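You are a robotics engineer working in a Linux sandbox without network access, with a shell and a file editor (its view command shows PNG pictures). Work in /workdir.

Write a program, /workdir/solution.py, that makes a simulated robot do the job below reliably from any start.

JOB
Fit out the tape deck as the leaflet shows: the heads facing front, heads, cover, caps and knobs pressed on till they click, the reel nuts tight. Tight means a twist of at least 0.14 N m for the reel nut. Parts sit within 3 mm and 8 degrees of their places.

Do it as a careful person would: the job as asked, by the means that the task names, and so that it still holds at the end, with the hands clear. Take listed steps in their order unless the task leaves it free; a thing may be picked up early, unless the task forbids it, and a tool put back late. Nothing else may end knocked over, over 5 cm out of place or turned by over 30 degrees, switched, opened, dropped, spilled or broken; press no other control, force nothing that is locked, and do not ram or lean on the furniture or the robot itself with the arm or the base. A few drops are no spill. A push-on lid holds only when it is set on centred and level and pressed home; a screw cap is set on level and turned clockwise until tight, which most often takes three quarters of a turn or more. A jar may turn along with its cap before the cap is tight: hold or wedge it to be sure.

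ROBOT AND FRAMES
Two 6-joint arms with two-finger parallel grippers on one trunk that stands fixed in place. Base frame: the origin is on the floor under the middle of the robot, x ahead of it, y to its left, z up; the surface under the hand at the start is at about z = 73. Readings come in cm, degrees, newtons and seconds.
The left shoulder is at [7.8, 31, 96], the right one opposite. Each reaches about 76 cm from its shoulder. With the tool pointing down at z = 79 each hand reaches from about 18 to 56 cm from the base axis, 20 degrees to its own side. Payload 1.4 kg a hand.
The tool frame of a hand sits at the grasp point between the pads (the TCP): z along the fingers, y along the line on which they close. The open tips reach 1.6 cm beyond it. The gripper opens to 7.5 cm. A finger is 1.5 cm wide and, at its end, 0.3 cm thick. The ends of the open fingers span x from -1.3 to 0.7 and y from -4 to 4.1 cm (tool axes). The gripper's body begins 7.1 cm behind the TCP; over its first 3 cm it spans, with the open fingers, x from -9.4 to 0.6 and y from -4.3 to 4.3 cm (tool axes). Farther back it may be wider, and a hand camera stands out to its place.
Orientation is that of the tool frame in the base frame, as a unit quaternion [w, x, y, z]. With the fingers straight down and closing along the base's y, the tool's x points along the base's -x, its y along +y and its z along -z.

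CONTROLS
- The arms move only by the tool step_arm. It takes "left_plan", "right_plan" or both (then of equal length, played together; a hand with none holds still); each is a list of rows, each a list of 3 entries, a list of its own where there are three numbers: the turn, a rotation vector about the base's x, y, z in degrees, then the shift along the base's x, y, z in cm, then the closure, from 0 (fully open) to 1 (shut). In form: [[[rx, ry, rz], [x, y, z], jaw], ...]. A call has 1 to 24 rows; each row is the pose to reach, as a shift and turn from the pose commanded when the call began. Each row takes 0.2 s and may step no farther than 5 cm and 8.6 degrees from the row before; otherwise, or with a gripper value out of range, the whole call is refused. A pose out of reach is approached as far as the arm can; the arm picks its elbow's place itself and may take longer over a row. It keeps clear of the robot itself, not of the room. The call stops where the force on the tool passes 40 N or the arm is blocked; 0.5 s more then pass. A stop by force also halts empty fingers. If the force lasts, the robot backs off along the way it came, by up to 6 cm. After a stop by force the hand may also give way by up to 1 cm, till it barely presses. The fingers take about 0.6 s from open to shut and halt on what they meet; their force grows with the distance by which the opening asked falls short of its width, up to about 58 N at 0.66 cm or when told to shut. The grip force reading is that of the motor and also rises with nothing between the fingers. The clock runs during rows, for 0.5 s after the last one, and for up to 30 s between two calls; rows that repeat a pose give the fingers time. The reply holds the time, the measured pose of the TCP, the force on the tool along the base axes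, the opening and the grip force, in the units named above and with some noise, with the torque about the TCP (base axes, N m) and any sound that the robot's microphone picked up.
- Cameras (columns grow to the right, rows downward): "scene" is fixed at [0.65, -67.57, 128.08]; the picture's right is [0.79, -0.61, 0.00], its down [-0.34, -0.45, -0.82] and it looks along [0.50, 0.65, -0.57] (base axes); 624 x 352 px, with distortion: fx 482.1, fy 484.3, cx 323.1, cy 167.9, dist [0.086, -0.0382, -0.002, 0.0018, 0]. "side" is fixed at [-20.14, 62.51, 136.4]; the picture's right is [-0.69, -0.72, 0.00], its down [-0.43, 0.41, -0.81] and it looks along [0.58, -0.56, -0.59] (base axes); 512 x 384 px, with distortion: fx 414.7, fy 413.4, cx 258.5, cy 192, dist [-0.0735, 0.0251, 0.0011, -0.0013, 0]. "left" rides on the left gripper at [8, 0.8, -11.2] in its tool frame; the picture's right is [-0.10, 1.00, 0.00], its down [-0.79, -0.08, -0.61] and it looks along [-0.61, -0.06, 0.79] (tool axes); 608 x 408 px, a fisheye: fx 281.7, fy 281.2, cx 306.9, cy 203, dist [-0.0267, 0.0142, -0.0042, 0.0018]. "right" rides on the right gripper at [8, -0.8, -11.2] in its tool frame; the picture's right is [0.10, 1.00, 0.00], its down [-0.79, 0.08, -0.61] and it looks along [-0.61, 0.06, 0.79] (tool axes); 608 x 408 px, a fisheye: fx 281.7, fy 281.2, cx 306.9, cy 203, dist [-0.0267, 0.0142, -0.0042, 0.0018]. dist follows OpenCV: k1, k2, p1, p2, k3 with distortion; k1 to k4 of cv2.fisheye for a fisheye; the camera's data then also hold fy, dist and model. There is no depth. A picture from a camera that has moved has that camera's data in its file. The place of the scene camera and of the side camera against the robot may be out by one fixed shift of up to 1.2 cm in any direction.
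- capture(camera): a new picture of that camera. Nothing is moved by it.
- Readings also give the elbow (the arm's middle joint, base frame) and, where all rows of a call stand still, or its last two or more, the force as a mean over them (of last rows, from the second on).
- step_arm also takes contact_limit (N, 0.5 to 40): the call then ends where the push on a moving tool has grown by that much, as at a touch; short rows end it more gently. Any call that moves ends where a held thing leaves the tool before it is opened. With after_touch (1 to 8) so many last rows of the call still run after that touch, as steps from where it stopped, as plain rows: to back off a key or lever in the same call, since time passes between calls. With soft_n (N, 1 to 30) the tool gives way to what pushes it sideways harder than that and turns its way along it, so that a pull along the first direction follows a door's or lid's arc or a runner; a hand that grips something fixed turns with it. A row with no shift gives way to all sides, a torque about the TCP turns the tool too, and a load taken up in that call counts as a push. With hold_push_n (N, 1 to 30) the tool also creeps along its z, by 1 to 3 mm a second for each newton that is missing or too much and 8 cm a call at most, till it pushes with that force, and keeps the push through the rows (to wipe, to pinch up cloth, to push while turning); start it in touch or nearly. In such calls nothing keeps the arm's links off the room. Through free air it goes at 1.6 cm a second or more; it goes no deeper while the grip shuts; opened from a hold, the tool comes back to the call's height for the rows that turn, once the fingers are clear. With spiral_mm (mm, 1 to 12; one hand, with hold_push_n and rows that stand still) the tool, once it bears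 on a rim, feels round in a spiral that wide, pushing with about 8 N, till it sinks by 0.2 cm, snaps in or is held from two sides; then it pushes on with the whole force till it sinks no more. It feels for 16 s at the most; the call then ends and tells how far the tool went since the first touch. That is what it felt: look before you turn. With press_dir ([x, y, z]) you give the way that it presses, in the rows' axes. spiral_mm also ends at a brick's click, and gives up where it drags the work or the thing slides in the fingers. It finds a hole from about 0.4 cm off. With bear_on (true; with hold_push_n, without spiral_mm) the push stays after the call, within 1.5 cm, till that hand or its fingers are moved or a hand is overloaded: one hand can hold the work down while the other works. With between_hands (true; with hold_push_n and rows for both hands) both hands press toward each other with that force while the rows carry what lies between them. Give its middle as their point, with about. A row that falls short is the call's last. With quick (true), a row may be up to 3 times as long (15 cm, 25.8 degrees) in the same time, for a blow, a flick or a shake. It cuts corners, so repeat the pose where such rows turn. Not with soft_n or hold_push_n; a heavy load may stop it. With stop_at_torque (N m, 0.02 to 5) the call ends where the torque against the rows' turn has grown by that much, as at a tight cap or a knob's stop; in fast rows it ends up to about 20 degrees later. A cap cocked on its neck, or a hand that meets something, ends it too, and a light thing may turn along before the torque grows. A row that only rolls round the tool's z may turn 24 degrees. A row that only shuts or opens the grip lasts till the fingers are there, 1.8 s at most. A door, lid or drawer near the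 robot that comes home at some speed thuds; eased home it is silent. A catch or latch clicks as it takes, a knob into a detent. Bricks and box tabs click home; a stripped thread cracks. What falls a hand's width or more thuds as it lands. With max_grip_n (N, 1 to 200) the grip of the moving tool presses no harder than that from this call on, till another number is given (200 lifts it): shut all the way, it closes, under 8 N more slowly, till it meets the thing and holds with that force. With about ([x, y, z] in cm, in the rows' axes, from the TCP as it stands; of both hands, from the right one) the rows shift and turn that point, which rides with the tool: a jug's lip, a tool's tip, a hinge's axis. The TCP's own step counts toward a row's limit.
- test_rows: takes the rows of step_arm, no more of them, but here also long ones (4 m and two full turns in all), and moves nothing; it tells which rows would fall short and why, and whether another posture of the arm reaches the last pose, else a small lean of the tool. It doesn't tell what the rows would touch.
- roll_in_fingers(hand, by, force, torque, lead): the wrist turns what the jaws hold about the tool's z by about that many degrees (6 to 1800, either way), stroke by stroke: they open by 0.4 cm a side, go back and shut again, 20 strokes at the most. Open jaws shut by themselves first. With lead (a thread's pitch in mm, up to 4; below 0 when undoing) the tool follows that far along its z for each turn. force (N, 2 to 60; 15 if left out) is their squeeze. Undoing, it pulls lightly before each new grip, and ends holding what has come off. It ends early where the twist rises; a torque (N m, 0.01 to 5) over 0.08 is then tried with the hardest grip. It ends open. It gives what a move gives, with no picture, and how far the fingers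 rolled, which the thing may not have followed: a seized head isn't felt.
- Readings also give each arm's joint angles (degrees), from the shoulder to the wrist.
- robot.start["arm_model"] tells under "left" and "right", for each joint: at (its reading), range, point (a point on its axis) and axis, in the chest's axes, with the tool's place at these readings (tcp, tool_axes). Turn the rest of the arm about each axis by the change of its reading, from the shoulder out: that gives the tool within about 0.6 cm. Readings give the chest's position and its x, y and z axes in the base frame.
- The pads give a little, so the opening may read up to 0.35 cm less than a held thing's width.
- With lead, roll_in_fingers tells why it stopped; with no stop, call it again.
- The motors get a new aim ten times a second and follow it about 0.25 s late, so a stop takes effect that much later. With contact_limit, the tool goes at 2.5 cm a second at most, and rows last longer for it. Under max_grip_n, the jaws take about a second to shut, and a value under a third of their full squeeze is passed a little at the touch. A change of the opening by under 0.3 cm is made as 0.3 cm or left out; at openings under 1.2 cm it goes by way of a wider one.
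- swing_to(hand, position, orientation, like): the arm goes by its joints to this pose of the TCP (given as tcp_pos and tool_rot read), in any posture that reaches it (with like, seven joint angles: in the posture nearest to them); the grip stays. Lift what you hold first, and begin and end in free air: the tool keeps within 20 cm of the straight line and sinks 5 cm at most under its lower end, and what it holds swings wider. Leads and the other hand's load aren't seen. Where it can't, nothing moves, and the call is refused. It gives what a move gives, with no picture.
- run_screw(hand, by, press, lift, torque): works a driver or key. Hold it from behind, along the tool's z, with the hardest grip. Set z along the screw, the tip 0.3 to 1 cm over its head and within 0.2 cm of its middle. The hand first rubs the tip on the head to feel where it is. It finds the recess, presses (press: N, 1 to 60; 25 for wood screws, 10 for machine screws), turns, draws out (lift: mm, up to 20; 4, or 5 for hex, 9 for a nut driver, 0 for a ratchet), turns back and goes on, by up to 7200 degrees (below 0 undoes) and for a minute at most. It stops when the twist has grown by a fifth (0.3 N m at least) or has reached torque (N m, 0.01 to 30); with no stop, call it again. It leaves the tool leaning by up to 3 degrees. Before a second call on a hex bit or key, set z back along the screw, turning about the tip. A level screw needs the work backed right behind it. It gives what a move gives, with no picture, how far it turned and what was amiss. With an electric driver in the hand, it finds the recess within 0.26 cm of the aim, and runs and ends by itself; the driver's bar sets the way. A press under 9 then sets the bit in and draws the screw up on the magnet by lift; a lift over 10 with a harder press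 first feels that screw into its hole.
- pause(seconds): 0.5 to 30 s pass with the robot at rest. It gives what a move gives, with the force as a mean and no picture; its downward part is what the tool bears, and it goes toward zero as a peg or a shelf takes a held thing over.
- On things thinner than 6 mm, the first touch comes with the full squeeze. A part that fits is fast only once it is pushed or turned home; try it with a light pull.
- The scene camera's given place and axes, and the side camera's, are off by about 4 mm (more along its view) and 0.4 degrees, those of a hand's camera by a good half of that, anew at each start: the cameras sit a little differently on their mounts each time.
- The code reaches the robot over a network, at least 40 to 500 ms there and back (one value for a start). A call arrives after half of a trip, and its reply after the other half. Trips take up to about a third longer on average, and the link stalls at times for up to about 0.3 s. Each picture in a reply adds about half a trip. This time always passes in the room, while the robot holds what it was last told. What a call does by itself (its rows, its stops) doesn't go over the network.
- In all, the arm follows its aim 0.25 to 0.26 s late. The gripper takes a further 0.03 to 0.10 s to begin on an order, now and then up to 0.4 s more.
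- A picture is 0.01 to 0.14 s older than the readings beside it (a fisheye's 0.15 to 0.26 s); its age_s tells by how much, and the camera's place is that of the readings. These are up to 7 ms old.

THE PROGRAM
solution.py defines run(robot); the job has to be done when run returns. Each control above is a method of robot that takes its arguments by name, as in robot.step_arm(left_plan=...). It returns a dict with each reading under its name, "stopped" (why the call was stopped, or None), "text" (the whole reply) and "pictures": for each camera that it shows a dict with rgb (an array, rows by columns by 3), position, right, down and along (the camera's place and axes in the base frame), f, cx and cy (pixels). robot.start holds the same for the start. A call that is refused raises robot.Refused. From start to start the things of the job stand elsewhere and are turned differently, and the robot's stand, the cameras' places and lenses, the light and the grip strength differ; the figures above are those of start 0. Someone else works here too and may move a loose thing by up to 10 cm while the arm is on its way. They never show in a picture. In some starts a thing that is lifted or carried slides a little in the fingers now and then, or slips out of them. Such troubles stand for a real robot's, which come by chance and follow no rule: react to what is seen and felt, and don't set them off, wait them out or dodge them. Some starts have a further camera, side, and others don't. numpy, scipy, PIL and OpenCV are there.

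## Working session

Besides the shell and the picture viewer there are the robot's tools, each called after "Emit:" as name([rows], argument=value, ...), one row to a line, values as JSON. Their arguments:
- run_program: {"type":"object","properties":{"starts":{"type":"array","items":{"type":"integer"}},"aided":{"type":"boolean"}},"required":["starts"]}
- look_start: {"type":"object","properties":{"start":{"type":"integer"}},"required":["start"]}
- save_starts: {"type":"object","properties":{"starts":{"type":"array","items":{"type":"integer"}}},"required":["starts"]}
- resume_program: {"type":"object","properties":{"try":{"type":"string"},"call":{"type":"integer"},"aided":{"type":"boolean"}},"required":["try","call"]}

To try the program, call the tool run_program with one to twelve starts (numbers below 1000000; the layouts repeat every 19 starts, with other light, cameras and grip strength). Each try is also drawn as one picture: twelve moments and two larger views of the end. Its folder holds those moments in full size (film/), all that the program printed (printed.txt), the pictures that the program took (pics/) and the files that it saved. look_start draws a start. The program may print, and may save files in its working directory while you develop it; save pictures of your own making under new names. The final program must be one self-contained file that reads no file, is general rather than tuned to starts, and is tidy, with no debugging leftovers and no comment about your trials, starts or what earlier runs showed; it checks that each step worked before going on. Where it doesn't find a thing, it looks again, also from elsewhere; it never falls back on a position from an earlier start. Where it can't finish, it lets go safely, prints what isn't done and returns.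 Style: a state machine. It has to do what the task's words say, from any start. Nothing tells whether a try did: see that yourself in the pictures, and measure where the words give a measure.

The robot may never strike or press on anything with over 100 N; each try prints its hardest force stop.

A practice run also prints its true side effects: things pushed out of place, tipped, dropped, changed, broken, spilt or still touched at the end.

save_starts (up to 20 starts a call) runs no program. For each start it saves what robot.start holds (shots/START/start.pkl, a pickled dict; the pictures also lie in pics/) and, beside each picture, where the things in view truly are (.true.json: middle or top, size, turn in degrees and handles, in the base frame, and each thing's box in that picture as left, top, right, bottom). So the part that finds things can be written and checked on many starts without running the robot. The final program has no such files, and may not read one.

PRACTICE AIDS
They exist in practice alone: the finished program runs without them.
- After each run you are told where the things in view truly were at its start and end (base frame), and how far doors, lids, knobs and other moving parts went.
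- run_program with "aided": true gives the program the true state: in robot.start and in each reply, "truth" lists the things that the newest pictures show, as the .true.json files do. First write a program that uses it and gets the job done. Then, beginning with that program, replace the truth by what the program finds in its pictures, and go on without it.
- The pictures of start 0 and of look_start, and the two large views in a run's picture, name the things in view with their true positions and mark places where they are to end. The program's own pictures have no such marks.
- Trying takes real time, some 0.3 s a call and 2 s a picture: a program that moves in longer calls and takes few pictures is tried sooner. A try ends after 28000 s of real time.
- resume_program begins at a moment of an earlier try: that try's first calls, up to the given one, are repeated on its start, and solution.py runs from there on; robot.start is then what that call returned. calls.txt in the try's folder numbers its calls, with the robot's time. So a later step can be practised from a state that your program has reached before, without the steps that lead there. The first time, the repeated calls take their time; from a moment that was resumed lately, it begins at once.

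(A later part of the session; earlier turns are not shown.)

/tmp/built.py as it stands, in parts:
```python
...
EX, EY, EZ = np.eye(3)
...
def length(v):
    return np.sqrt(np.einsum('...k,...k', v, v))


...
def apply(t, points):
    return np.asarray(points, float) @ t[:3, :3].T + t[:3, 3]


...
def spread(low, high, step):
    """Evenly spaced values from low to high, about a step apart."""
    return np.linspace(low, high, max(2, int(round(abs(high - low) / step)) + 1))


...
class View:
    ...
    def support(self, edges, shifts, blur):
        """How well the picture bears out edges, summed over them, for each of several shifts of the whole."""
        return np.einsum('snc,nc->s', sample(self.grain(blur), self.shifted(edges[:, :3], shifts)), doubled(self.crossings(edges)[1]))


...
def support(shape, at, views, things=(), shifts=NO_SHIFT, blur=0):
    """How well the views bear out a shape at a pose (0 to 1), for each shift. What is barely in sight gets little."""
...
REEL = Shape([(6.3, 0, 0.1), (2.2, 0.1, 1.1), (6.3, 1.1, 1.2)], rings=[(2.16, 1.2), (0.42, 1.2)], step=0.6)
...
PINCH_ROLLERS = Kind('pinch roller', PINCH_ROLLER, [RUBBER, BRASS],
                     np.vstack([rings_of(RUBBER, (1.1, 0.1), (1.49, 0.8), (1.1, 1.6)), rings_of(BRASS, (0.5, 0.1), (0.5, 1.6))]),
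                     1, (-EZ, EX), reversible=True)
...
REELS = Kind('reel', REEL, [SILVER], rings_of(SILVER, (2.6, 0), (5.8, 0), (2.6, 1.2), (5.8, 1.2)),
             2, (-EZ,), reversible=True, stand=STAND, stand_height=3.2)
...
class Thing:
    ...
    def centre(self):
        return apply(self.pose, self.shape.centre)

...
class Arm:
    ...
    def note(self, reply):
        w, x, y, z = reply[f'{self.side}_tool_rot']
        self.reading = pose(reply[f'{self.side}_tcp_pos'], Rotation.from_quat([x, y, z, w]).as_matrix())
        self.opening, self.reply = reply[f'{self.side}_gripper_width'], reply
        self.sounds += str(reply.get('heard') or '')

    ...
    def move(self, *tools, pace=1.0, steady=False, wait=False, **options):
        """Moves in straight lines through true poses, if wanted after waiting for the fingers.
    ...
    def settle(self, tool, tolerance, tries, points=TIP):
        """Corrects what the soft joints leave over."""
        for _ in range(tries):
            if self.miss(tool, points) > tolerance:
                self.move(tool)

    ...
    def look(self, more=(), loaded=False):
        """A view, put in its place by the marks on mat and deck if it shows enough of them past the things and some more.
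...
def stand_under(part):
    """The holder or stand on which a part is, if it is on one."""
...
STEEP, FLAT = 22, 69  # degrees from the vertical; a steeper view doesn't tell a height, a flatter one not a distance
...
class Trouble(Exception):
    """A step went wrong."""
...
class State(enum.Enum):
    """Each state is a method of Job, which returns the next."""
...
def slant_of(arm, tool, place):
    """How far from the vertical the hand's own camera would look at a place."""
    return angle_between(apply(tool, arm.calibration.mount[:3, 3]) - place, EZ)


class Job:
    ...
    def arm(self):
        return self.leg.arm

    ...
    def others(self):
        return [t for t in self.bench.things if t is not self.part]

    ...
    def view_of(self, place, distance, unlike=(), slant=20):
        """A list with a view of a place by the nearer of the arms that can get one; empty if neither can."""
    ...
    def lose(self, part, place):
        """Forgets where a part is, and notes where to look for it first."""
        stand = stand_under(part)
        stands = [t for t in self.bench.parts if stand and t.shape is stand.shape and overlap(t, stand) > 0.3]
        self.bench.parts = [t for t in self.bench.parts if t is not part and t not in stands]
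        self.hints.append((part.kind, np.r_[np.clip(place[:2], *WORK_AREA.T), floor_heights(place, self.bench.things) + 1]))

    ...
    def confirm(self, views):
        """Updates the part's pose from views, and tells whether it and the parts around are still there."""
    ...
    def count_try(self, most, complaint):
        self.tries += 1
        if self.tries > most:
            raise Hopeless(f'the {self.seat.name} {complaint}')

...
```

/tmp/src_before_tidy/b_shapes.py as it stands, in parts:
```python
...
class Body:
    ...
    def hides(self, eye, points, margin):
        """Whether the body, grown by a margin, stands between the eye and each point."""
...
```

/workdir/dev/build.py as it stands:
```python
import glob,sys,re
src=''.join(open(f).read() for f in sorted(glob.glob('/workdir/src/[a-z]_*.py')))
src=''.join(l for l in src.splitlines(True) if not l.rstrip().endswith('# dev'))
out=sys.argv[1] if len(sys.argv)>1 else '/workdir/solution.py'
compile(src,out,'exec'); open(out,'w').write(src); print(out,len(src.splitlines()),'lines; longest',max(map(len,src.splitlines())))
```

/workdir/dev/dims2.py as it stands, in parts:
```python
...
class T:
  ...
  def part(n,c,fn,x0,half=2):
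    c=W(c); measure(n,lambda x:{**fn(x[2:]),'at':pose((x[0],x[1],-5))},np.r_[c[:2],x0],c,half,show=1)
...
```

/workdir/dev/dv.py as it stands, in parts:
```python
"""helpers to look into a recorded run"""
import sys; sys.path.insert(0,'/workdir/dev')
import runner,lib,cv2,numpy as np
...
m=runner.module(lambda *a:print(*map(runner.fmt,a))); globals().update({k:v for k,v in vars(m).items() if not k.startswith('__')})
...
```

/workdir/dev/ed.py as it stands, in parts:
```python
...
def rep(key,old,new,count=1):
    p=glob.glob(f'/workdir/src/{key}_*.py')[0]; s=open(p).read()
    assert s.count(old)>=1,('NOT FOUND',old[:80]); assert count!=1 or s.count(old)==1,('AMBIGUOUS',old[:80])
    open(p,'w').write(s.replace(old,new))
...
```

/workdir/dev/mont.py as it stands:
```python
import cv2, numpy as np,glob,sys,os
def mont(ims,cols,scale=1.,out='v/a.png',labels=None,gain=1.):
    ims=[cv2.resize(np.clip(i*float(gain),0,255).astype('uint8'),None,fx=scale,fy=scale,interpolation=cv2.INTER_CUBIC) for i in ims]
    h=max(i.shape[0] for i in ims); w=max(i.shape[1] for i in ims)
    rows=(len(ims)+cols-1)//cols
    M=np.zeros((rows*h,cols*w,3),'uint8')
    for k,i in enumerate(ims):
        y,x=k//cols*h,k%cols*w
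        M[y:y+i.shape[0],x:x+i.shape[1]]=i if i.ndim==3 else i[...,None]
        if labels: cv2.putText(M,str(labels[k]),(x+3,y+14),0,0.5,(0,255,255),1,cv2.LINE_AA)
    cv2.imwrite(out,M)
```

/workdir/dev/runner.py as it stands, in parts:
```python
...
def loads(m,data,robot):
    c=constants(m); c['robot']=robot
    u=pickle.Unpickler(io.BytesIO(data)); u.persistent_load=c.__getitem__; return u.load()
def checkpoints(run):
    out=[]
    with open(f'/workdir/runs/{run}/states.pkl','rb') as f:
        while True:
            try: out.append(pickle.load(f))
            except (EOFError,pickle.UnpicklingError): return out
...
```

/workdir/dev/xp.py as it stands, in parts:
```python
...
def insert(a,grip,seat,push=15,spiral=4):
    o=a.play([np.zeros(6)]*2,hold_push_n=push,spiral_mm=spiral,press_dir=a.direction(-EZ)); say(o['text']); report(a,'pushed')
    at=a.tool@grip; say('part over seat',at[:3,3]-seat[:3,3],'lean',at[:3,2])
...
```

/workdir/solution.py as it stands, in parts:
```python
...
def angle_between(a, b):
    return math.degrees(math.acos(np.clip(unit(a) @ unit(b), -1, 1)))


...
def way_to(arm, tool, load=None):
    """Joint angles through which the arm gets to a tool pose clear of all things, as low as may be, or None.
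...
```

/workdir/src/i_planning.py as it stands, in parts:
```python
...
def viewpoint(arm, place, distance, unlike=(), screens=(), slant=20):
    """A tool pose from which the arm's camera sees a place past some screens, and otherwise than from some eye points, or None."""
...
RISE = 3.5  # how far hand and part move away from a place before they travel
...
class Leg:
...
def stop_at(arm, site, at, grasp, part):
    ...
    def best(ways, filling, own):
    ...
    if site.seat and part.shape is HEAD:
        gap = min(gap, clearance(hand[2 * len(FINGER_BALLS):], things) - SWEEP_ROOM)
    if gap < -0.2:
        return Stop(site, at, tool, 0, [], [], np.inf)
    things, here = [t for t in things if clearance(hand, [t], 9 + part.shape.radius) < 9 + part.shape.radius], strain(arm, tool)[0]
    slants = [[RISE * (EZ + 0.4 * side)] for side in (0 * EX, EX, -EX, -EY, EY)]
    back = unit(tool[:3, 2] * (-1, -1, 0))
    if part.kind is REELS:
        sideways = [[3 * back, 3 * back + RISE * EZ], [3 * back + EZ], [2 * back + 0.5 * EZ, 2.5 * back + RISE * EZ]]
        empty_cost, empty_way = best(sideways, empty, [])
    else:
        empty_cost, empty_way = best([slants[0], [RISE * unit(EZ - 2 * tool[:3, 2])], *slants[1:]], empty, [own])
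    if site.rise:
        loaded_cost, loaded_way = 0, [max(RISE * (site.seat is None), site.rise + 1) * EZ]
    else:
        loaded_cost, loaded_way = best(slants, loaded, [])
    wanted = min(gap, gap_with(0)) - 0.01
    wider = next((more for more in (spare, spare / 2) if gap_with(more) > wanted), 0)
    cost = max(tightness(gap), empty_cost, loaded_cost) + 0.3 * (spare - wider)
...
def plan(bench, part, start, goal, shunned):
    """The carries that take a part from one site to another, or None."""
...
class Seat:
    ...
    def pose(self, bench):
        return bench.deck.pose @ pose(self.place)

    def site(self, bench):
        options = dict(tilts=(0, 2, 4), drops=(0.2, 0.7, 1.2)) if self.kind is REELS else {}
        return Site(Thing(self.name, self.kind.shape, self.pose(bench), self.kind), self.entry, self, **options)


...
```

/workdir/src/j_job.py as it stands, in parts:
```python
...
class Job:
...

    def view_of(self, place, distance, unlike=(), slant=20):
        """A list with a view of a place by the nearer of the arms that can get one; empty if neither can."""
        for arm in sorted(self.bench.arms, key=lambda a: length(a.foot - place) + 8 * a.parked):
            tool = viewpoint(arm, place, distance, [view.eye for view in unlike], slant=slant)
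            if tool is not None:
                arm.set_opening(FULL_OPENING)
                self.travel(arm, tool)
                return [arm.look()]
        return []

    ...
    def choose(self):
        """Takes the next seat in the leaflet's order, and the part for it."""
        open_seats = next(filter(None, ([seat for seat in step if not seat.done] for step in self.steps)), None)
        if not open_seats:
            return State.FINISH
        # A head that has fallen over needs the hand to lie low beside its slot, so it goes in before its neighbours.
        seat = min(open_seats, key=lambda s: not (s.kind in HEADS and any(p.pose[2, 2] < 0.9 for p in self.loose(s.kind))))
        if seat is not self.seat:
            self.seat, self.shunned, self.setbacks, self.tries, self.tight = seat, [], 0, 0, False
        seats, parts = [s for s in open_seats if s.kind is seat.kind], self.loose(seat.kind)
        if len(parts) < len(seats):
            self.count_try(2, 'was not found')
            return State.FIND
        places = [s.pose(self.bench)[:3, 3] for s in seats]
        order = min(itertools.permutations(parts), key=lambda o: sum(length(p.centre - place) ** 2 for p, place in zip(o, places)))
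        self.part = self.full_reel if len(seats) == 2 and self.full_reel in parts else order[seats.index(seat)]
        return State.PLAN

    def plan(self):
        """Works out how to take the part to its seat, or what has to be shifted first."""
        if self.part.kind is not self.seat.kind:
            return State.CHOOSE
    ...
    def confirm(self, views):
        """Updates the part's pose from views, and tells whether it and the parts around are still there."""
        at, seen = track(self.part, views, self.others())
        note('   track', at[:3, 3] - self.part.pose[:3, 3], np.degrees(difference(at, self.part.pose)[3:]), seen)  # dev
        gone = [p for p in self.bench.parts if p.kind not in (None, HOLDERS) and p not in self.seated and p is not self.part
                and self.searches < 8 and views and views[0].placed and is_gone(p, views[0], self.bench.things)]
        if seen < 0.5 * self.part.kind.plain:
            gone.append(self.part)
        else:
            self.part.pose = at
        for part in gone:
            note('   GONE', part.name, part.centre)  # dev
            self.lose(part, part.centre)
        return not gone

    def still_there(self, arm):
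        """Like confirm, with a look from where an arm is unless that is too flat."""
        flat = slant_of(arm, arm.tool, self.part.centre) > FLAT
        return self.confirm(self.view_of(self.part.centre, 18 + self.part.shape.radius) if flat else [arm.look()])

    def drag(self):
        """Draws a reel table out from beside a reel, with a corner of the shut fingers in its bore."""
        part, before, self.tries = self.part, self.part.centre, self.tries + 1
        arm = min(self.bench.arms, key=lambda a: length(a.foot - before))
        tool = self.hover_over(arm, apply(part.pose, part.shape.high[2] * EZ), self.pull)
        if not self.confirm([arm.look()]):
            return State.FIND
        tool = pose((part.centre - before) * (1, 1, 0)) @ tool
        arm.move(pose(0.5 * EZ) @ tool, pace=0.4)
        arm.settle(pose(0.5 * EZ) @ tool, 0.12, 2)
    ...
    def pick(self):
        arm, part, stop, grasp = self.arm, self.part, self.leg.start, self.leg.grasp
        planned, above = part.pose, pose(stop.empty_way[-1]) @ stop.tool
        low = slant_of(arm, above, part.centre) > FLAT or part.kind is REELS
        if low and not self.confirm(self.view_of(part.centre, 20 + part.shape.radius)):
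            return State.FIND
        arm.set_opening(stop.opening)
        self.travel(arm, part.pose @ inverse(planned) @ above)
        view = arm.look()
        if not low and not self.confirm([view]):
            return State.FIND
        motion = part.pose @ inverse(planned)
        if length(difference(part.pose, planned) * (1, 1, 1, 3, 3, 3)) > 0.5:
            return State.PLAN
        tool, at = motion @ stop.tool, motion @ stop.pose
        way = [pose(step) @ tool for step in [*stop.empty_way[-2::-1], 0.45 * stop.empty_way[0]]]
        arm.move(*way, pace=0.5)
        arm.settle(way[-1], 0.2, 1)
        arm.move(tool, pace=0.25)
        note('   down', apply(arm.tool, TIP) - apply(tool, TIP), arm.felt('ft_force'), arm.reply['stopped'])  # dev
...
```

```bash
cd /workdir; cp -r src /tmp/src024; cat dev/ed.py; grep -n -A14 "def hides" src/b_shapes.py; cat > /tmp/e1.py <<'E'
import sys; sys.path.insert(0,'/workdir/dev')
from ed import *
rep('i_', """        sideways = [[3 * back, 3 * back + RISE * EZ], [3 * back + EZ], [2 * back + 0.5 * EZ, 2.5 * back + RISE * EZ]]
        empty_cost, empty_way = best(sideways, empty, [])
""", """        steep = [[3 * back + EZ], [2 * back + 0.5 * EZ, 2.5 * back + RISE * EZ]]  # these may brush the rim, which only a spindle bears
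        empty_cost, empty_way = best([[3 * back, 3 * back + RISE * EZ], *(steep if site.seat else [[3 * back + 0.7 * EZ]])], empty, [])
""")
rep('j_', """    def view_of(self, place, distance, unlike=(), slant=20):""", """    def view_of(self, place, distance, unlike=(), slant=20, screens=()):""")
rep('j_', """[view.eye for view in unlike], slant=slant)""", """[view.eye for view in unlike], screens, slant)""")
rep('j_', """    def still_there(self, arm):
        \"\"\"Like confirm, with a look from where an arm is unless that is too flat.\"\"\"
        flat = slant_of(arm, arm.tool, self.part.centre) > FLAT
        return self.confirm(self.view_of(self.part.centre, 18 + self.part.shape.radius) if flat else [arm.look()])
""", """    def screens(self, arm, tool):
        \"\"\"The things that hide much of the part's upper half from an arm's camera, with its tool at a pose.\"\"\"
        eye, skin = apply(tool, arm.calibration.mount[:3, 3]), apply(self.part.pose, self.part.shape.skin)
        return [t for t in self.others() if t.hides(eye, skin[skin[:, 2] > self.part.centre[2]], 0).mean() > 0.4]

    def still_there(self, arm):
        \"\"\"Like confirm, with a look from where an arm is unless that is too flat or screened.\"\"\"
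        screens = self.screens(arm, arm.tool)
        poor = screens or slant_of(arm, arm.tool, self.part.centre) > FLAT
        return self.confirm(self.view_of(self.part.centre, 18 + self.part.shape.radius, screens=screens) if poor else [arm.look()])
""")
rep('j_', """        low = slant_of(arm, above, part.centre) > FLAT or part.kind is REELS
        if low and not self.confirm(self.view_of(part.centre, 20 + part.shape.radius)):
            return State.FIND
""", """        screens = self.screens(arm, above)
        poor = screens or slant_of(arm, above, part.centre) > FLAT or part.kind is REELS
        if poor and not self.confirm(self.view_of(part.centre, 20 + part.shape.radius, screens=screens)):
            return State.FIND
""")
rep('j_', """        if not low and not self.confirm([view]):
            return State.FIND
""", """        if not poor and not self.confirm([view]):
            self.shunned += [stop.tool] * (part not in self.bench.parts)
            return State.FIND
""")
rep('j_', """            return State.PLAN
        tool, at = motion @ stop.tool, motion @ stop.pose
""", """            return State.PLAN
        if part.kind is REELS:
            motion = self.level_with_rim(view, motion)
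        tool, at = motion @ stop.tool, motion @ stop.pose
""")
rep('j_', """        self.lose(part, part.centre)
        raise Trouble(f'the fingers did not get hold of the {part.name}')
""", """        self.lose(part, part.centre)
        if part.kind is REELS:
            self.count_try(2, 'could not be taken')
        raise Trouble(f'the fingers did not get hold of the {part.name}')

    def level_with_rim(self, view, motion):
        \"\"\"Adds to a reel's motion how much higher the hand's own view shows it, and lines the open fingers up before its rim.\"\"\"
        stop, rises = self.leg.start, np.outer(spread(-0.8, 0.8, 0.04), EZ)
        scores = support(REEL, self.part.pose, [view], self.others(), rises, 1.0) - 0.05 * length(rises)
        note('   rim', rises[np.argmax(scores)], scores.max())  # dev
        if scores.max() > 0.3:
            motion = pose(rises[np.argmax(scores)]) @ motion
        before_rim = pose(stop.empty_way[0]) @ motion @ stop.tool
        self.arm.move(before_rim, pace=0.5)
        self.arm.settle(before_rim, 0.15, 2)
        return motion
""")
E
python /tmp/e1.py; diff -r /tmp/src024 src | grep -c '^[<>]'; awk 'length>140 && !/# dev/' src/*.py
cat > dev/r5.py <<'E'
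import sys; sys.path.insert(0,'/workdir/dev')
from dv import *
import glob,os,re
m.note=lambda *a:None
runs=[os.path.basename(r) for r in sorted(glob.glob('runs/02[23]_*'))]
N=0
for run in runs:
    for n,name,data in runner.checkpoints(run):
        if name!='PICK': continue
        job,_=runner.loads(m,data,None); s=job.leg.start; N+=1
        sc=job.screens(job.arm,pose(s.empty_way[-1])@s.tool)
        if sc: print(run,n,job.part.name,job.part.centre,[t.name for t in sc],'slant %.0f'%slant_of(job.arm,pose(s.empty_way[-1])@s.tool,job.part.centre))
print(N)
m.note=lambda *a:print(*map(runner.fmt,a))
for n,name,data in runner.checkpoints('022_start2036'):
    job,_=runner.loads(m,data,None)
    if name=='PLAN' and job.part.kind is PINCH_ROLLERS:
        for x in (19.0,19.4,20.0,21):
            job.part.pose=pose((x,-4,0)); job.plan(); s=job.leg.start; above=pose(s.empty_way[-1])@s.tool
            sc=job.screens(job.arm,above); print(x,[t.name for t in sc])
            tool=viewpoint(job.arm,job.part.centre,21.5,[],sc,20); eye=apply(tool,job.arm.calibration.mount[:3,3]); print('  eye',eye,[t.name for t in job.screens(job.arm,tool)])
        break
E
timeout 280 python dev/r5.py
```

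```text
import glob
def rep(key,old,new,count=1):
    p=glob.glob(f'/workdir/src/{key}_*.py')[0]; s=open(p).read()
    assert s.count(old)>=1,('NOT FOUND',old[:80]); assert count!=1 or s.count(old)==1,('AMBIGUOUS',old[:80])
    open(p,'w').write(s.replace(old,new))
def between(key,start,end,new):
    """replaces from start up to (not including) end"""
    p=glob.glob(f'/workdir/src/{key}_*.py')[0]; s=open(p).read(); assert s.count(start)==1,('START',s.count(start),start); a=s.index(start); b=s.index(end,a+1) if end else len(s)
    open(p,'w').write(s[:a]+new+s[b:])
57:    def hides(self, eye, points, margin):
58-        """Whether the body, grown by a margin, stands between the eye and each point."""
59-        hidden, rays = np.zeros(len(points), bool), points - eye
60-        centres = self.balls[:, :3] - eye
61-        in_line = length(centres) ** 2 - (unit(rays) @ centres.T) ** 2 < (self.balls[:, 3] + margin) ** 2
62-        for k in np.nonzero(in_line.any(0))[0]:
63-            solid, near = self.solids[k], in_line[:, k]
64-            slope = solid.normals @ rays[near].T + 1e-9
65-            crossing = (margin - solid.normals @ eye - solid.offsets)[:, None] / slope
66-            hidden[near] |= np.where(slope < 0, crossing, 0).max(0) < np.where(slope > 0, crossing, 1).min(0).clip(max=1)
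67-        return hidden
68-
69-
70-class Shape(Body):
71-    """A thing made of upright drums (radius, bottom, top[, x, y]) and blocks (ranges of x, y and z)."""
0
Traceback (most recent call last):
  File "/tmp/e1.py", line 3, in <module>
    rep('i_', """        sideways = [[3 * back, 3 * back + RISE * EZ], [3 * back + EZ], [2 * back + 0.5 * EZ, 2.5 * back + RISE * EZ]]
    ~~~^^^^^^^^^^^^^^^^^^^^^^^^^^^^^^^^^^^^^^^^^^^^^^^^^^^^^^^^^^^^^^^^^^^^^^^^^^^^^^^^^^^^^^^^^^^^^^^^^^^^^^^^^^^^^^^^^^^^^^^^^^^^^^^
            empty_cost, empty_way = best(sideways, empty, [])
            ^^^^^^^^^^^^^^^^^^^^^^^^^^^^^^^^^^^^^^^^^^^^^^^^^
    """, """        steep = [[3 * back + EZ], [2 * back + 0.5 * EZ, 2.5 * back + RISE * EZ]]  # these may brush the rim, which only a spindle bears
    ^^^^^^^^^^^^^^^^^^^^^^^^^^^^^^^^^^^^^^^^^^^^^^^^^^^^^^^^^^^^^^^^^^^^^^^^^^^^^^^^^^^^^^^^^^^^^^^^^^^^^^^^^^^^^^^^^^^^^^^^^^^^^^^^^^^^^^^^^^^^^^^
            empty_cost, empty_way = best([[3 * back, 3 * back + RISE * EZ], *(steep if site.seat else [[3 * back + 0.7 * EZ]])], empty, [])
            ^^^^^^^^^^^^^^^^^^^^^^^^^^^^^^^^^^^^^^^^^^^^^^^^^^^^^^^^^^^^^^^^^^^^^^^^^^^^^^^^^^^^^^^^^^^^^^^^^^^^^^^^^^^^^^^^^^^^^^^^^^^^^^^
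    """)
    ^^^^
  File "/workdir/dev/ed.py", line 3, in rep
    p=glob.glob(f'/workdir/src/{key}_*.py')[0]; s=open(p).read()
      ~~~~~~~~~~~~~~~~~~~~~~~~~~~~~~~~~~~~~^^^
IndexError: list index out of range
Traceback (most recent call last):
  File "/workdir/dev/r5.py", line 11, in <module>
    sc=job.screens(job.arm,pose(s.empty_way[-1])@s.tool)
       ^^^^^^^^^^^
AttributeError: 'Job' object has no attribute 'screens'
```

```bash
cd /workdir; cat > dev/r6.py <<'E'
import sys; sys.path.insert(0,'/workdir/dev')
from dv import *
import time
for run in sys.argv[1:]:
    seen=0
    for n,name,data in runner.checkpoints(run):
        if name!='PLAN': continue
        job,_=runner.loads(m,data,None)
        if job.seat.kind is REELS and job.part.kind is REELS and stand_under(job.part) and job.setbacks==0:
            t=time.time(); print(run,n,job.seat.name); job.plan(); print('    ->',job.part.name,job.leg.start.empty_way,'o%.1f'%job.leg.start.opening,'%.0fs'%(time.time()-t),flush=True)
    print('   before:'); print(''.join('   '+l[:170].rstrip()+'\n' for l in open(f'runs/{run}/log.txt') if ' plan reel ' in l and 'table' not in l or 'clearing' in l)[:1100])
E
(timeout 280 python dev/r6.py 023_start2064 022_start2036 023_start2060 > /tmp/a.txt 2>&1 & timeout 280 python dev/r6.py 023_start2083 023_start2059 022_start2046 > /tmp/b.txt 2>&1; wait); cat /tmp/a.txt /tmp/b.txt | cut -c1-200
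```

```text
023_start2064 408 full reel
   clearing ((left h89 t-0 c0.0 [-23.   2.] h120 t-0 c0.0 [-40.  -5.]))
    -> reel nut [array([0. , 0. , 3.5])] o4.5 29s
023_start2064 424 full reel
   clearing ()
plan reel 9.40 ((left 1.20 h144 t11 c0.3 [-35.   8.] h101 t4 c1.6 ))
    -> reel [array([ 2.44, -1.74,  1.  ])] o4.0 5s
023_start2064 452 empty reel
   clearing ((right h105 t-0 c0.0 [23.  2.] h90 t-0 c0.0 [35. -8.]))
    -> reel nut [array([0. , 0. , 3.5])] o4.5 25s
023_start2064 468 empty reel
   clearing ()
plan reel 10.00 ((right 1.20 h50 t11 c0.6 [35.  8.] h-164 t4 c0.8 ))
    -> reel [array([-1.93, -2.3 ,  1.  ])] o4.0 4s
   before:
     34    clearing ()
     51    clearing ()
     72    clearing ()
     94    clearing ()
    116    clearing ()
    137    clearing ()
    154    clearing ()
    174    clearing ()
    194    clearing ()
    212    clearing ()
    248    clearing ()
    267    clearing ()
    282    clearing ()
    302    clearing ()
    321    clearing ()
    339    clearing ()
    361    clearing ()
    368    clearing ()
    389    clearing ()
    408    clearing ((left h89 t-0 c0.0 [-23.   2.] h120 t-0 c0.0 [-40.  -5.]))
    424    clearing ()
    424 plan reel 9.40 ((left 1.20 h144 t11 c0.3 [-35.   8.] h101 t4 c1.6 ))
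    452    clearing ((right h105 t-0 c0.0 [23.  2.] h90 t-0 c0.0 [35. -8.]))
    468    clearing ()
    468 plan reel 10.00 ((right 1.20 h50 t11 c0.6 [35.  8.] h-164 t4 c0.8 ))
    497    clearing ()
    497 plan reel nut 3.40 ((right 2.94 h90 t-10 c0.0 [35. -8.] h-138 t-10 c0.2 ))
    564    clearing ()
    564 plan reel nut 2.60 ((left 2.94 h120 t-0 c0.0 [-40.  -5.] h42 t-0 c0.0 ))

022_start2036 423 full reel
   clearing ()
plan reel 6.60 ((left 1.20 h116 t8 c0.5 [-35.   8.] h10 t2 c0.3 ))
    -> reel [array([ 1.29, -2.71,  1.  ])] o4.0 6s
022_start2036 451 empty reel
   clearing ()
plan reel 6.00 ((right 1.20 h100 t7 c0.2 [35.  8.] h145 t2 c0.4 ))
    -> reel [array([ 0.54, -2.95, -0.  ]), array([ 0.54, -2.95,  3.5 ])] o3.6 6s
   before:
    423 plan reel 6.60 ((left 1.20 h116 t8 c0.5 [-35.   8.] h10 t2 c0.3 ))
    451 plan reel 6.10 ((right 1.20 h100 t7 c0.3 [35.  8.] h145 t2 c0.4 ))
    488 plan reel nut 3.30 ((left 2.94 h74 t40 c0.0 [-23.   2.] h60 t40 c0.0 ))
    492 plan reel nut 3.30 ((left 2.94 h74 t40 c0.0 [-23.   3.] h60 t40 c0.0 ))
    584 plan reel nut 3.20 ((right 2.94 h90 t30 c0.0 [23.  3.] h105 t30 c0.5 ))

023_start2060 368 full reel
   clearing ()
plan reel 8.00 ((left 1.20 h70 t8 c0.5 [-36.   8.] h1 t4 c0.5 ))
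    -> reel [array([-1.03, -2.82, -0.  ]), array([-1.03, -2.82,  3.5 ])] o4.0 2s
023_start2060 396 empty reel
   clearing ()
plan reel 6.80 ((left 1.20 h75 t8 c0.4 [35.  8.] h21 t4 c0.3 ))
    -> reel [array([-0.78, -2.9 , -0.  ]), array([-0.78, -2.9 ,  3.5 ])] o4.0 7s
   before:
     30    clearing ()
     54    clearing ()
     76    clearing ()
     96    clearing ()
    119    clearing ()
    138    clearing ()
    156    clearing ()
    176    clearing ()
    200    clearing ()
    218    clearing ()
    239    clearing ()
    260    clearing ()
    283    clearing ()
    306    clearing ()
    327    clearing ()
    347    clearing ()
    368    clearing ()
    368 plan reel 8.00 ((left 1.20 h70 t8 c0.5 [-36.   8.] h1 t4 c0.5 ))
    396    clearing ()
    396 plan reel 6.80 ((left 1.20 h75 t8 c0.4 [35.  8.] h21 t4 c0.3 ))
    426    clearing ()
    426 plan reel nut 2.90 ((right 2.94 h120 t20 c0.0 [23.  2.] h151 t20 c0.3 ))
    434    clearing ()
    434 plan reel nut 2.80 ((left 2.94 h89 t10 c0.0 [-21.   2.] h46 t10 c0.2 ))
    519    clearing ()
    519 plan reel nut 3.60 ((right 2.94 h44 t40 c0.0 [32.  5.] h136 t40 c0.0 ))

023_start2083 393 full reel
   clearing ((left h89 t-0 c0.0 [-23.   3.] h120 t-0 c0.0 [-40.  -5.]))
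    -> reel nut [array([0. , 0. , 3.5])] o4.5 29s
023_start2083 409 full reel
   clearing ()
plan reel 9.40 ((left 1.20 h145 t11 c0.3 [-35.   8.] h102 t4 c1.7 ))
    -> reel [array([ 2.45, -1.73,  1.  ])] o4.0 6s
023_start2083 433 empty reel
   clearing ()
plan reel 8.40 ((right 1.20 h130 t5 c0.3 [35.  8.] h-178 t4 c0.8 ))
    -> reel [array([ 1.93, -2.3 , -0.  ]), array([ 1.93, -2.3 ,  3.5 ])] o3.3 3s
   before:
     40    clearing ()
     56    clearing ()
     77    clearing ()
    101    clearing ()
    122    clearing ()
    143    clearing ()
    160    clearing ()
    179    clearing ()
    199    clearing ()
    219    clearing ()
    237    clearing ()
    256    clearing ()
    271    clearing ()
    293    clearing ()
    312    clearing ()
    340    clearing ()
    358    clearing ()
    375    clearing ()
    393    clearing ((left h89 t-0 c0.0 [-23.   3.] h120 t-0 c0.0 [-40.  -5.]))
    409    clearing ()
    409 plan reel 9.40 ((left 1.20 h145 t11 c0.3 [-35.   8.] h102 t4 c1.7 ))
    433    clearing ()
    433 plan reel 8.40 ((right 1.20 h130 t5 c0.3 [35.  8.] h-178 t4 c0.8 ))
    459    clearing ()
    459 plan reel nut 2.90 ((right 2.94 h105 t20 c0.0 [23.  2.] h117 t20 c0.4 ))
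    523    clearing ()
    523 plan reel nut 2.60 ((left 2.94 h120 t-0 c0.0 [-40.  -5.] h41 t-0 c0.0 ))

023_start2059 432 full reel
   clearing ()
plan reel 6.10 ((left 1.20 h70 t8 c0.6 [-36.   8.] h15 t2 c0.3 ))
    -> reel [array([-1.03, -2.82, -0.  ]), array([-1.03, -2.82,  3.5 ])] o4.0 11s
023_start2059 460 empty reel
   clearing ()
plan reel 5.90 ((right 1.20 h105 t7 c0.1 [35.  8.] h155 t2 c0.3 ))
    -> reel [array([ 0.76, -2.9 , -0.  ]), array([ 0.76, -2.9 ,  3.5 ])] o4.0 5s
   before:
     65    clearing ()
     82    clearing ()
    105    clearing ()
    126    clearing ()
    153    clearing ()
    173    clearing ()
    189    clearing ()
    213    clearing ()
    234    clearing ()
    253    clearing ()
    273    clearing ()
    295    clearing ()
    319    clearing ()
    339    clearing ()
    358    clearing ()
    387    clearing ()
    415    clearing ()
    432    clearing ()
    432 plan reel 6.10 ((left 1.20 h70 t8 c0.6 [-36.   8.] h15 t2 c0.3 ))
    460    clearing ()
    460 plan reel 5.90 ((right 1.20 h105 t7 c0.1 [35.  8.] h155 t2 c0.3 ))
    494    clearing ()
    494 plan reel nut 3.50 ((left 2.94 h77 t40 c0.0 [-23.   3.] h60 t40 c0.1 ))
    600    clearing ()
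    600 plan reel nut 3.20 ((right 2.94 h91 t30 c0.0 [23.  2.] h105 t30 c0.5 ))

022_start2046 490 full reel
   clearing ()
plan reel 7.10 ((left 1.20 h70 t8 c0.7 [-36.   8.] h25 t2 c0.4 ))
    -> reel [array([-1.04, -2.82, -0.  ]), array([-1.04, -2.82,  3.5 ])] o4.0 2s
022_start2046 515 empty reel
   clearing ()
plan reel 5.50 ((right 1.20 h136 t5 c0.3 [35.  8.] h165 t2 c0.3 ))
    -> reel [array([ 2.15, -2.09, -0.  ]), array([ 2.15, -2.09,  3.5 ])] o3.3 3s
   before:
    490 plan reel 7.10 ((left 1.20 h70 t8 c0.7 [-36.   8.] h25 t2 c0.4 ))
    515 plan reel 5.50 ((right 1.20 h136 t5 c0.3 [35.  8.] h165 t2 c0.3 ))
    542 plan reel nut 3.00 ((left 2.94 h150 t10 c0.2 [-21.   2.] h75 t10 c0.0 ))
    619 plan reel nut 3.20 ((right 2.94 h105 t30 c0.0 [23.  2.] h120 t30 c0.5 ))
```

```bash
cd /workdir; sed -i "s/rep('i_'/rep('i'/; s/rep('j_'/rep('j'/" /tmp/e1.py; python /tmp/e1.py; diff -r /tmp/src024 src | grep -c '^[<>]'; awk 'length>140 && !/# dev/' src/*.py; sed -i "/before:/d" dev/r6.py
(timeout 280 python dev/r6.py 023_start2064 022_start2036 > /tmp/a.txt 2>&1 & (timeout 200 python dev/r5.py; timeout 200 python dev/r6.py 023_start2083)  > /tmp/b.txt 2>&1; wait); cat /tmp/a.txt /tmp/b.txt | cut -c1-200
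```

```text
44
023_start2064 408 full reel
   clearing ((left h89 t-0 c0.0 [-23.   2.] h120 t-0 c0.0 [-40.  -5.]))
    -> reel nut [array([0. , 0. , 3.5])] o4.5 28s
023_start2064 424 full reel
   clearing ()
plan reel 9.60 ((left 1.20 h139 t11 c0.3 [-35.   8.] h101 t4 c1.6 ))
    -> reel [array([ 2.28, -1.95,  0.7 ])] o4.0 6s
023_start2064 452 empty reel
   clearing ((right h105 t-0 c0.0 [23.  2.] h90 t-0 c0.0 [35. -8.]))
    -> reel nut [array([0. , 0. , 3.5])] o4.5 25s
023_start2064 468 empty reel
   clearing ()
plan reel 10.40 ((right 1.20 h50 t11 c1.0 [35.  8.] h-164 t4 c0.8 ))
    -> reel [array([-1.93, -2.3 ,  0.7 ])] o4.0 5s
022_start2036 423 full reel
   clearing ()
plan reel 6.80 ((left 1.20 h116 t8 c0.7 [-35.   8.] h10 t2 c0.3 ))
    -> reel [array([ 1.29, -2.71,  0.7 ])] o4.0 7s
022_start2036 451 empty reel
   clearing ()
plan reel 6.00 ((right 1.20 h100 t7 c0.2 [35.  8.] h145 t2 c0.4 ))
    -> reel [array([ 0.54, -2.95, -0.  ]), array([ 0.54, -2.95,  3.5 ])] o3.6 5s
022_start2039 352 reel table [26.27 10.16  0.8 ] ['reel'] slant 42
022_start2043 382 reel table [26.69 12.43  0.8 ] ['reel'] slant 50
022_start2045 362 reel table [26.57 11.39  0.8 ] ['reel'] slant 49
023_start2061 35 erase head [-24.97 -10.29   1.  ] ['record head'] slant 69
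023_start2061 85 erase head [-13.97   2.09   5.99] ['deck'] slant 79
023_start2064 361 reel table [26.53 11.43  0.8 ] ['reel'] slant 49
023_start2068 53 erase head [-13.98   1.97   5.95] ['deck'] slant 79
023_start2070 393 reel table [25.51 10.36  0.8 ] ['reel'] slant 51
023_start2083 358 reel table [26.56 11.36  0.8 ] ['reel'] slant 50
527
   clearing ()
plan pinch roller 3.60 ((right 2.98 h-0 t10 c0.6 [19. -4.] h105 t10 c0.0 ))
19.0 ['deck']
  eye [25.07 -6.93 21.27] []
   clearing ()
plan pinch roller 3.40 ((right 2.98 h-0 t10 c0.4 [19. -4.] h105 t10 c0.0 ))
19.4 ['deck']
  eye [25.44 -6.98 21.27] []
   clearing ()
plan pinch roller 3.00 ((right 2.98 h-0 t10 c0.0 [20. -4.] h105 t10 c0.0 ))
20.0 ['deck']
  eye [26.   -7.06 21.27] []
   clearing ()
plan pinch roller 2.80 ((right 2.98 h30 t10 c0.0 [21. -4.] h105 t10 c0.0 ))
21 []
  eye [26.93 -7.2  21.27] []
023_start2083 393 full reel
   clearing ((left h89 t-0 c0.0 [-23.   3.] h120 t-0 c0.0 [-40.  -5.]))
    -> reel nut [array([0. , 0. , 3.5])] o4.5 28s
023_start2083 409 full reel
   clearing ()
plan reel 9.60 ((left 1.20 h140 t11 c0.3 [-35.   8.] h102 t4 c1.7 ))
    -> reel [array([ 2.29, -1.94,  0.7 ])] o4.0 5s
023_start2083 433 empty reel
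   clearing ()
plan reel 8.40 ((right 1.20 h130 t5 c0.3 [35.  8.] h-178 t4 c0.8 ))
    -> reel [array([ 1.93, -2.3 , -0.  ]), array([ 1.93, -2.3 ,  3.5 ])] o3.3 3s
```

```bash
cd /workdir; cat > dev/r5.py <<'E'
import sys; sys.path.insert(0,'/workdir/dev')
from dv import *
import glob,os,re
m.note=lambda *a:None
def share(job,tool):
    eye, skin = apply(tool, job.arm.calibration.mount[:3, 3]), apply(job.part.pose, job.part.shape.skin)
    return max(t.hides(eye, skin[skin[:, 2] > job.part.centre[2]], 0).mean() for t in job.others())
runs=[os.path.basename(r) for r in sorted(glob.glob('runs/02[123]_*'))]
for run in runs:
    if not os.path.exists(f'runs/{run}/states.pkl'): continue
    log=open(f'runs/{run}/log.txt').read().splitlines()
    for n,name,data in runner.checkpoints(run):
        if name!='PICK': continue
        job,_=runner.loads(m,data,None); s=job.leg.start
        f=share(job,pose(s.empty_way[-1])@s.tool)
        if f>0.25: print(run,n,job.part.name,'%.2f'%f,next(l for l in log if ' track ' in l and int(l.split()[0])>n))
for n,name,data in runner.checkpoints('022_start2036'):
    job,_=runner.loads(m,data,None)
    if name=='PLAN' and job.part.kind is PINCH_ROLLERS:
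        for x in (19.0,19.2,19.4,19.7,20.0):
            job.part.pose=pose((x,-4,0)); job.plan(); s=job.leg.start; print(x,share(job,pose(s.empty_way[-1])@s.tool))
        break
E
timeout 250 python dev/r5.py
```

```text
022_start2039 352 reel table 0.42  355    track [.00 .03 -.02] [.00 .00 .00] 0.87
022_start2043 382 reel table 0.56  385    track [-.15 .03 -.00] [.00 .00 .00] 0.72
022_start2045 362 reel table 0.58  365    track [-.03 .02 -.00] [.00 .00 .00] 0.83
023_start2054 384 reel table 0.36  386    track [.04 .02 .02] [.00 .00 .00] 1.33
023_start2060 96 capstan sleeve 0.27  100    track [.02 -.04 -.00] [.00 .00 .00] 0.66
023_start2061 35 erase head 0.97   38    track [.04 .06 .01] [.00 .00 -.12] 0.47
023_start2061 85 erase head 0.46   87    track [.04 .10 -.00] [.00 .00 -1.4] 0.88
023_start2064 361 reel table 0.60  364    track [.43 .70 -.00] [.00 .00 .00] 0.21
023_start2068 53 erase head 0.53   55    track [-.03 .06 -.00] [-.00 .00 -.22] 0.91
023_start2070 156 pinch roller 0.29  158    track [.00 -.04 -.00] [-.15 -.85 .13] 0.86
023_start2070 393 reel table 0.49  396    track [.11 .01 -.03] [.00 .00 .00] 1.24
023_start2083 358 reel table 0.65  361    track [.11 .00 -.01] [.00 .00 .00] 1.10
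19.0 0.8235294117647058
19.2 0.7058823529411765
19.4 0.6764705882352942
19.7 0.5588235294117647
20.0 0.47058823529411764
```

```bash
cd /workdir; cat > dev/r7.py <<'E'
import sys; sys.path.insert(0,'/workdir/dev')
from dv import *
import time
m.note=lambda *a:None
for run,k in [('022_start2039',352),('022_start2043',382),('022_start2045',362),('023_start2061',35),('023_start2061',85),('023_start2064',361),('023_start2068',53),('023_start2070',393),('023_start2083',358)]:
    for n,name,data in runner.checkpoints(run):
        if name!='PICK' or n!=k: continue
        job,_=runner.loads(m,data,None); s=job.leg.start; part=job.part
        sc=job.screens(job.arm,pose(s.empty_way[-1])@s.tool); t0=time.time()
        for arm in sorted(job.bench.arms, key=lambda a: length(a.foot - part.centre) + 8 * a.parked):
            tool=viewpoint(arm,part.centre,20+part.shape.radius,[],sc,20)
            if tool is None: print('  none',arm.side); continue
            eye, skin = apply(tool, arm.calibration.mount[:3, 3]), apply(part.pose, part.shape.skin)
            print(run,n,part.name,arm.side,job.arm.side,'hidden %.2f'%max(t.hides(eye, skin[skin[:, 2] > part.centre[2]], 0).mean() for t in job.others()),'range %.0f slant %.0f'%(length(eye-part.centre),angle_between(eye-part.centre,EZ)),'way',way_to(arm,tool) is not None,'%.1fs'%(time.time()-t0)); break
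E
timeout 250 python dev/r7.py; python dev/build.py; python dev/lint.py; wc -l solution.py; diff dev/solution_024.py solution.py
```

```text
022_start2039 352 reel table right right hidden 0.05 range 23 slant 18 way True 0.4s
022_start2043 382 reel table right right hidden 0.00 range 23 slant 26 way True 0.3s
022_start2045 362 reel table right right hidden 0.00 range 23 slant 26 way True 0.5s
023_start2061 35 erase head left left hidden 0.00 range 22 slant 18 way True 0.3s
023_start2061 85 erase head left right hidden 0.00 range 22 slant 24 way True 0.4s
023_start2064 361 reel table right right hidden 0.11 range 23 slant 26 way True 0.5s
023_start2068 53 erase head left right hidden 0.00 range 22 slant 24 way True 0.4s
023_start2070 393 reel table right right hidden 0.00 range 23 slant 26 way True 0.3s
023_start2083 358 reel table right right hidden 0.09 range 23 slant 26 way True 0.5s
/workdir/solution.py 2675 lines; longest 140
/tmp/built.py 2675 lines; longest 140
unused globals []
unused attrs ['enter', 'choose', 'plan', 'orient', 'drag', 'pick', 'check', 'recover', 'press', 'push_home', 'release', 'tighten']
unknown self attrs {'SCATTER', 'USUAL', 'HEIGHTS', 'DOUBT', 'STEP'}
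2675 solution.py
1744,1745c1744,1745
<         sideways = [[3 * back, 3 * back + RISE * EZ], [3 * back + EZ], [2 * back + 0.5 * EZ, 2.5 * back + RISE * EZ]]
<         empty_cost, empty_way = best(sideways, empty, [])
---
>         steep = [[3 * back + EZ], [2 * back + 0.5 * EZ, 2.5 * back + RISE * EZ]]  # these may brush the rim, which only a spindle bears
>         empty_cost, empty_way = best([[3 * back, 3 * back + RISE * EZ], *(steep if site.seat else [[3 * back + 0.7 * EZ]])], empty, [])
2053c2053
<     def view_of(self, place, distance, unlike=(), slant=20):
---
>     def view_of(self, place, distance, unlike=(), slant=20, screens=()):
2056c2056
<             tool = viewpoint(arm, place, distance, [view.eye for view in unlike], slant=slant)
---
>             tool = viewpoint(arm, place, distance, [view.eye for view in unlike], screens, slant)
2213a2214,2218
>     def screens(self, arm, tool):
>         """The things that hide much of the part's upper half from an arm's camera, with its tool at a pose."""
>         eye, skin = apply(tool, arm.calibration.mount[:3, 3]), apply(self.part.pose, self.part.shape.skin)
>         return [t for t in self.others() if t.hides(eye, skin[skin[:, 2] > self.part.centre[2]], 0).mean() > 0.4]
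> 
2215,2217c2220,2223
<         """Like confirm, with a look from where an arm is unless that is too flat."""
<         flat = slant_of(arm, arm.tool, self.part.centre) > FLAT
<         return self.confirm(self.view_of(self.part.centre, 18 + self.part.shape.radius) if flat else [arm.look()])
---
>         """Like confirm, with a look from where an arm is unless that is too flat or screened."""
>         screens = self.screens(arm, arm.tool)
>         poor = screens or slant_of(arm, arm.tool, self.part.centre) > FLAT
>         return self.confirm(self.view_of(self.part.centre, 18 + self.part.shape.radius, screens=screens) if poor else [arm.look()])
2237,2238c2243,2245
<         low = slant_of(arm, above, part.centre) > FLAT or part.kind is REELS
<         if low and not self.confirm(self.view_of(part.centre, 20 + part.shape.radius)):
---
>         screens = self.screens(arm, above)
>         poor = screens or slant_of(arm, above, part.centre) > FLAT or part.kind is REELS
>         if poor and not self.confirm(self.view_of(part.centre, 20 + part.shape.radius, screens=screens)):
2243c2250,2251
<         if not low and not self.confirm([view]):
---
>         if not poor and not self.confirm([view]):
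>             self.shunned += [stop.tool] * (part not in self.bench.parts)
2247a2256,2257
>         if part.kind is REELS:
>             motion = self.level_with_rim(view, motion)
2263a2274,2275
>         if part.kind is REELS:
>             self.count_try(2, 'could not be taken')
2264a2277,2287
> 
>     def level_with_rim(self, view, motion):
>         """Adds to a reel's motion how much higher the hand's own view shows it, and lines the open fingers up before its rim."""
>         stop, rises = self.leg.start, np.outer(spread(-0.8, 0.8, 0.04), EZ)
>         scores = support(REEL, self.part.pose, [view], self.others(), rises, 1.0) - 0.05 * length(rises)
>         if scores.max() > 0.3:
>             motion = pose(rises[np.argmax(scores)]) @ motion
>         before_rim = pose(stop.empty_way[0]) @ motion @ stop.tool
>         self.arm.move(before_rim, pace=0.5)
>         self.arm.settle(before_rim, 0.15, 2)
>         return motion
```

```bash
cd /workdir; for r in runs/024_*; do echo $r $(ls -lt --time-style=+%H:%M:%S $r/pics | awk 'NR==2{print $6} END{print $6}') $(stat -c %y $r/film.png | cut -c12-19) $(tail -1 $r/calls.txt); done; for r in runs/023_*; do echo $r $(stat -c %y $r/source.py | cut -c12-19) $(stat -c %y $r/log.txt | cut -c12-19) $(tail -1 $r/printed.txt); done; cat /tmp/smoke.py | head -30
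```

```text
runs/024_start2072 00:00:00 00:00:00 00:00:00 655 1199.6 s step_arm
runs/024_start2074 00:00:00 00:00:00 00:00:00 1021 2712.5 s step_arm
runs/024_start2075 00:00:00 00:00:00 00:00:00 672 1317.4 s step_arm
runs/024_start2076 00:00:00 00:00:00 00:00:00 606 1049.3 s step_arm
runs/024_start2077 00:00:00 00:00:00 00:00:00 608 1194.9 s step_arm
runs/024_start2080 00:00:00 00:00:00 00:00:00 752 1357.2 s step_arm
runs/024_start2081 00:00:00 00:00:00 00:00:00 602 1073.4 s step_arm
runs/024_start2085 00:00:00 00:00:00 00:00:00 626 1117.7 s step_arm
runs/024_start2087 00:00:00 00:00:00 00:00:00 648 1191.5 s step_arm
runs/024_start2088 00:00:00 00:00:00 00:00:00 781 1429.0 s step_arm
runs/024_start2102 00:00:00 00:00:00 00:00:00 670 1229.7 s step_arm
runs/024_start2106 00:00:00 00:00:00 00:00:00 772 1336.9 s step_arm
runs/023_start2052 01:09:58 01:59:25 real 2969 cpu 186 calls 630
runs/023_start2054 01:11:37 01:56:01 real 2666 cpu 162 calls 604
runs/023_start2059 01:10:52 01:59:22 real 2911 cpu 156 calls 687
runs/023_start2060 01:09:58 01:54:12 real 2656 cpu 113 calls 622
runs/023_start2061 01:11:51 02:01:45 real 2997 cpu 220 calls 743
runs/023_start2063 01:10:47 01:56:43 real 2757 cpu 115 calls 667
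runs/023_start2064 01:11:46 01:57:58 real 2774 cpu 218 calls 647
runs/023_start2065 01:10:48 01:54:50 real 2643 cpu 175 calls 620
runs/023_start2068 01:11:47 02:02:25 real 3040 cpu 1159 calls 469
runs/023_start2069 01:09:59 02:06:53 real 3414 cpu 140 calls 849
runs/023_start2070 01:09:58 01:54:17 real 2660 cpu 129 calls 615
runs/023_start2083 01:10:47 01:57:30 real 2803 cpu 167 calls 606
import sys,time,importlib.util; sys.path.insert(0,'/workdir/dev')
import lib
spec=importlib.util.spec_from_file_location('solution','/workdir/solution.py'); S=importlib.util.module_from_spec(spec); spec.loader.exec_module(S)
S.time.sleep=lambda s:None
class Replay:
    class Refused(Exception): pass
    def __init__(s,run): s.c=lib.calls(run); s.n=0; s.start=lib.unpack(s.c[0][2])
    def __getattr__(s,name):
        def call(**kw):
            s.n+=1; assert s.c[s.n][0]==name,(s.n,name,s.c[s.n][0]); return lib.unpack(s.c[s.n][2])
        return call
r=Replay(sys.argv[1]); t=time.time()
try: S.run(r)
except AssertionError as e: print('diverged',e)
print(sys.argv[1],r.n,len(r.c),round(time.time()-t))
```

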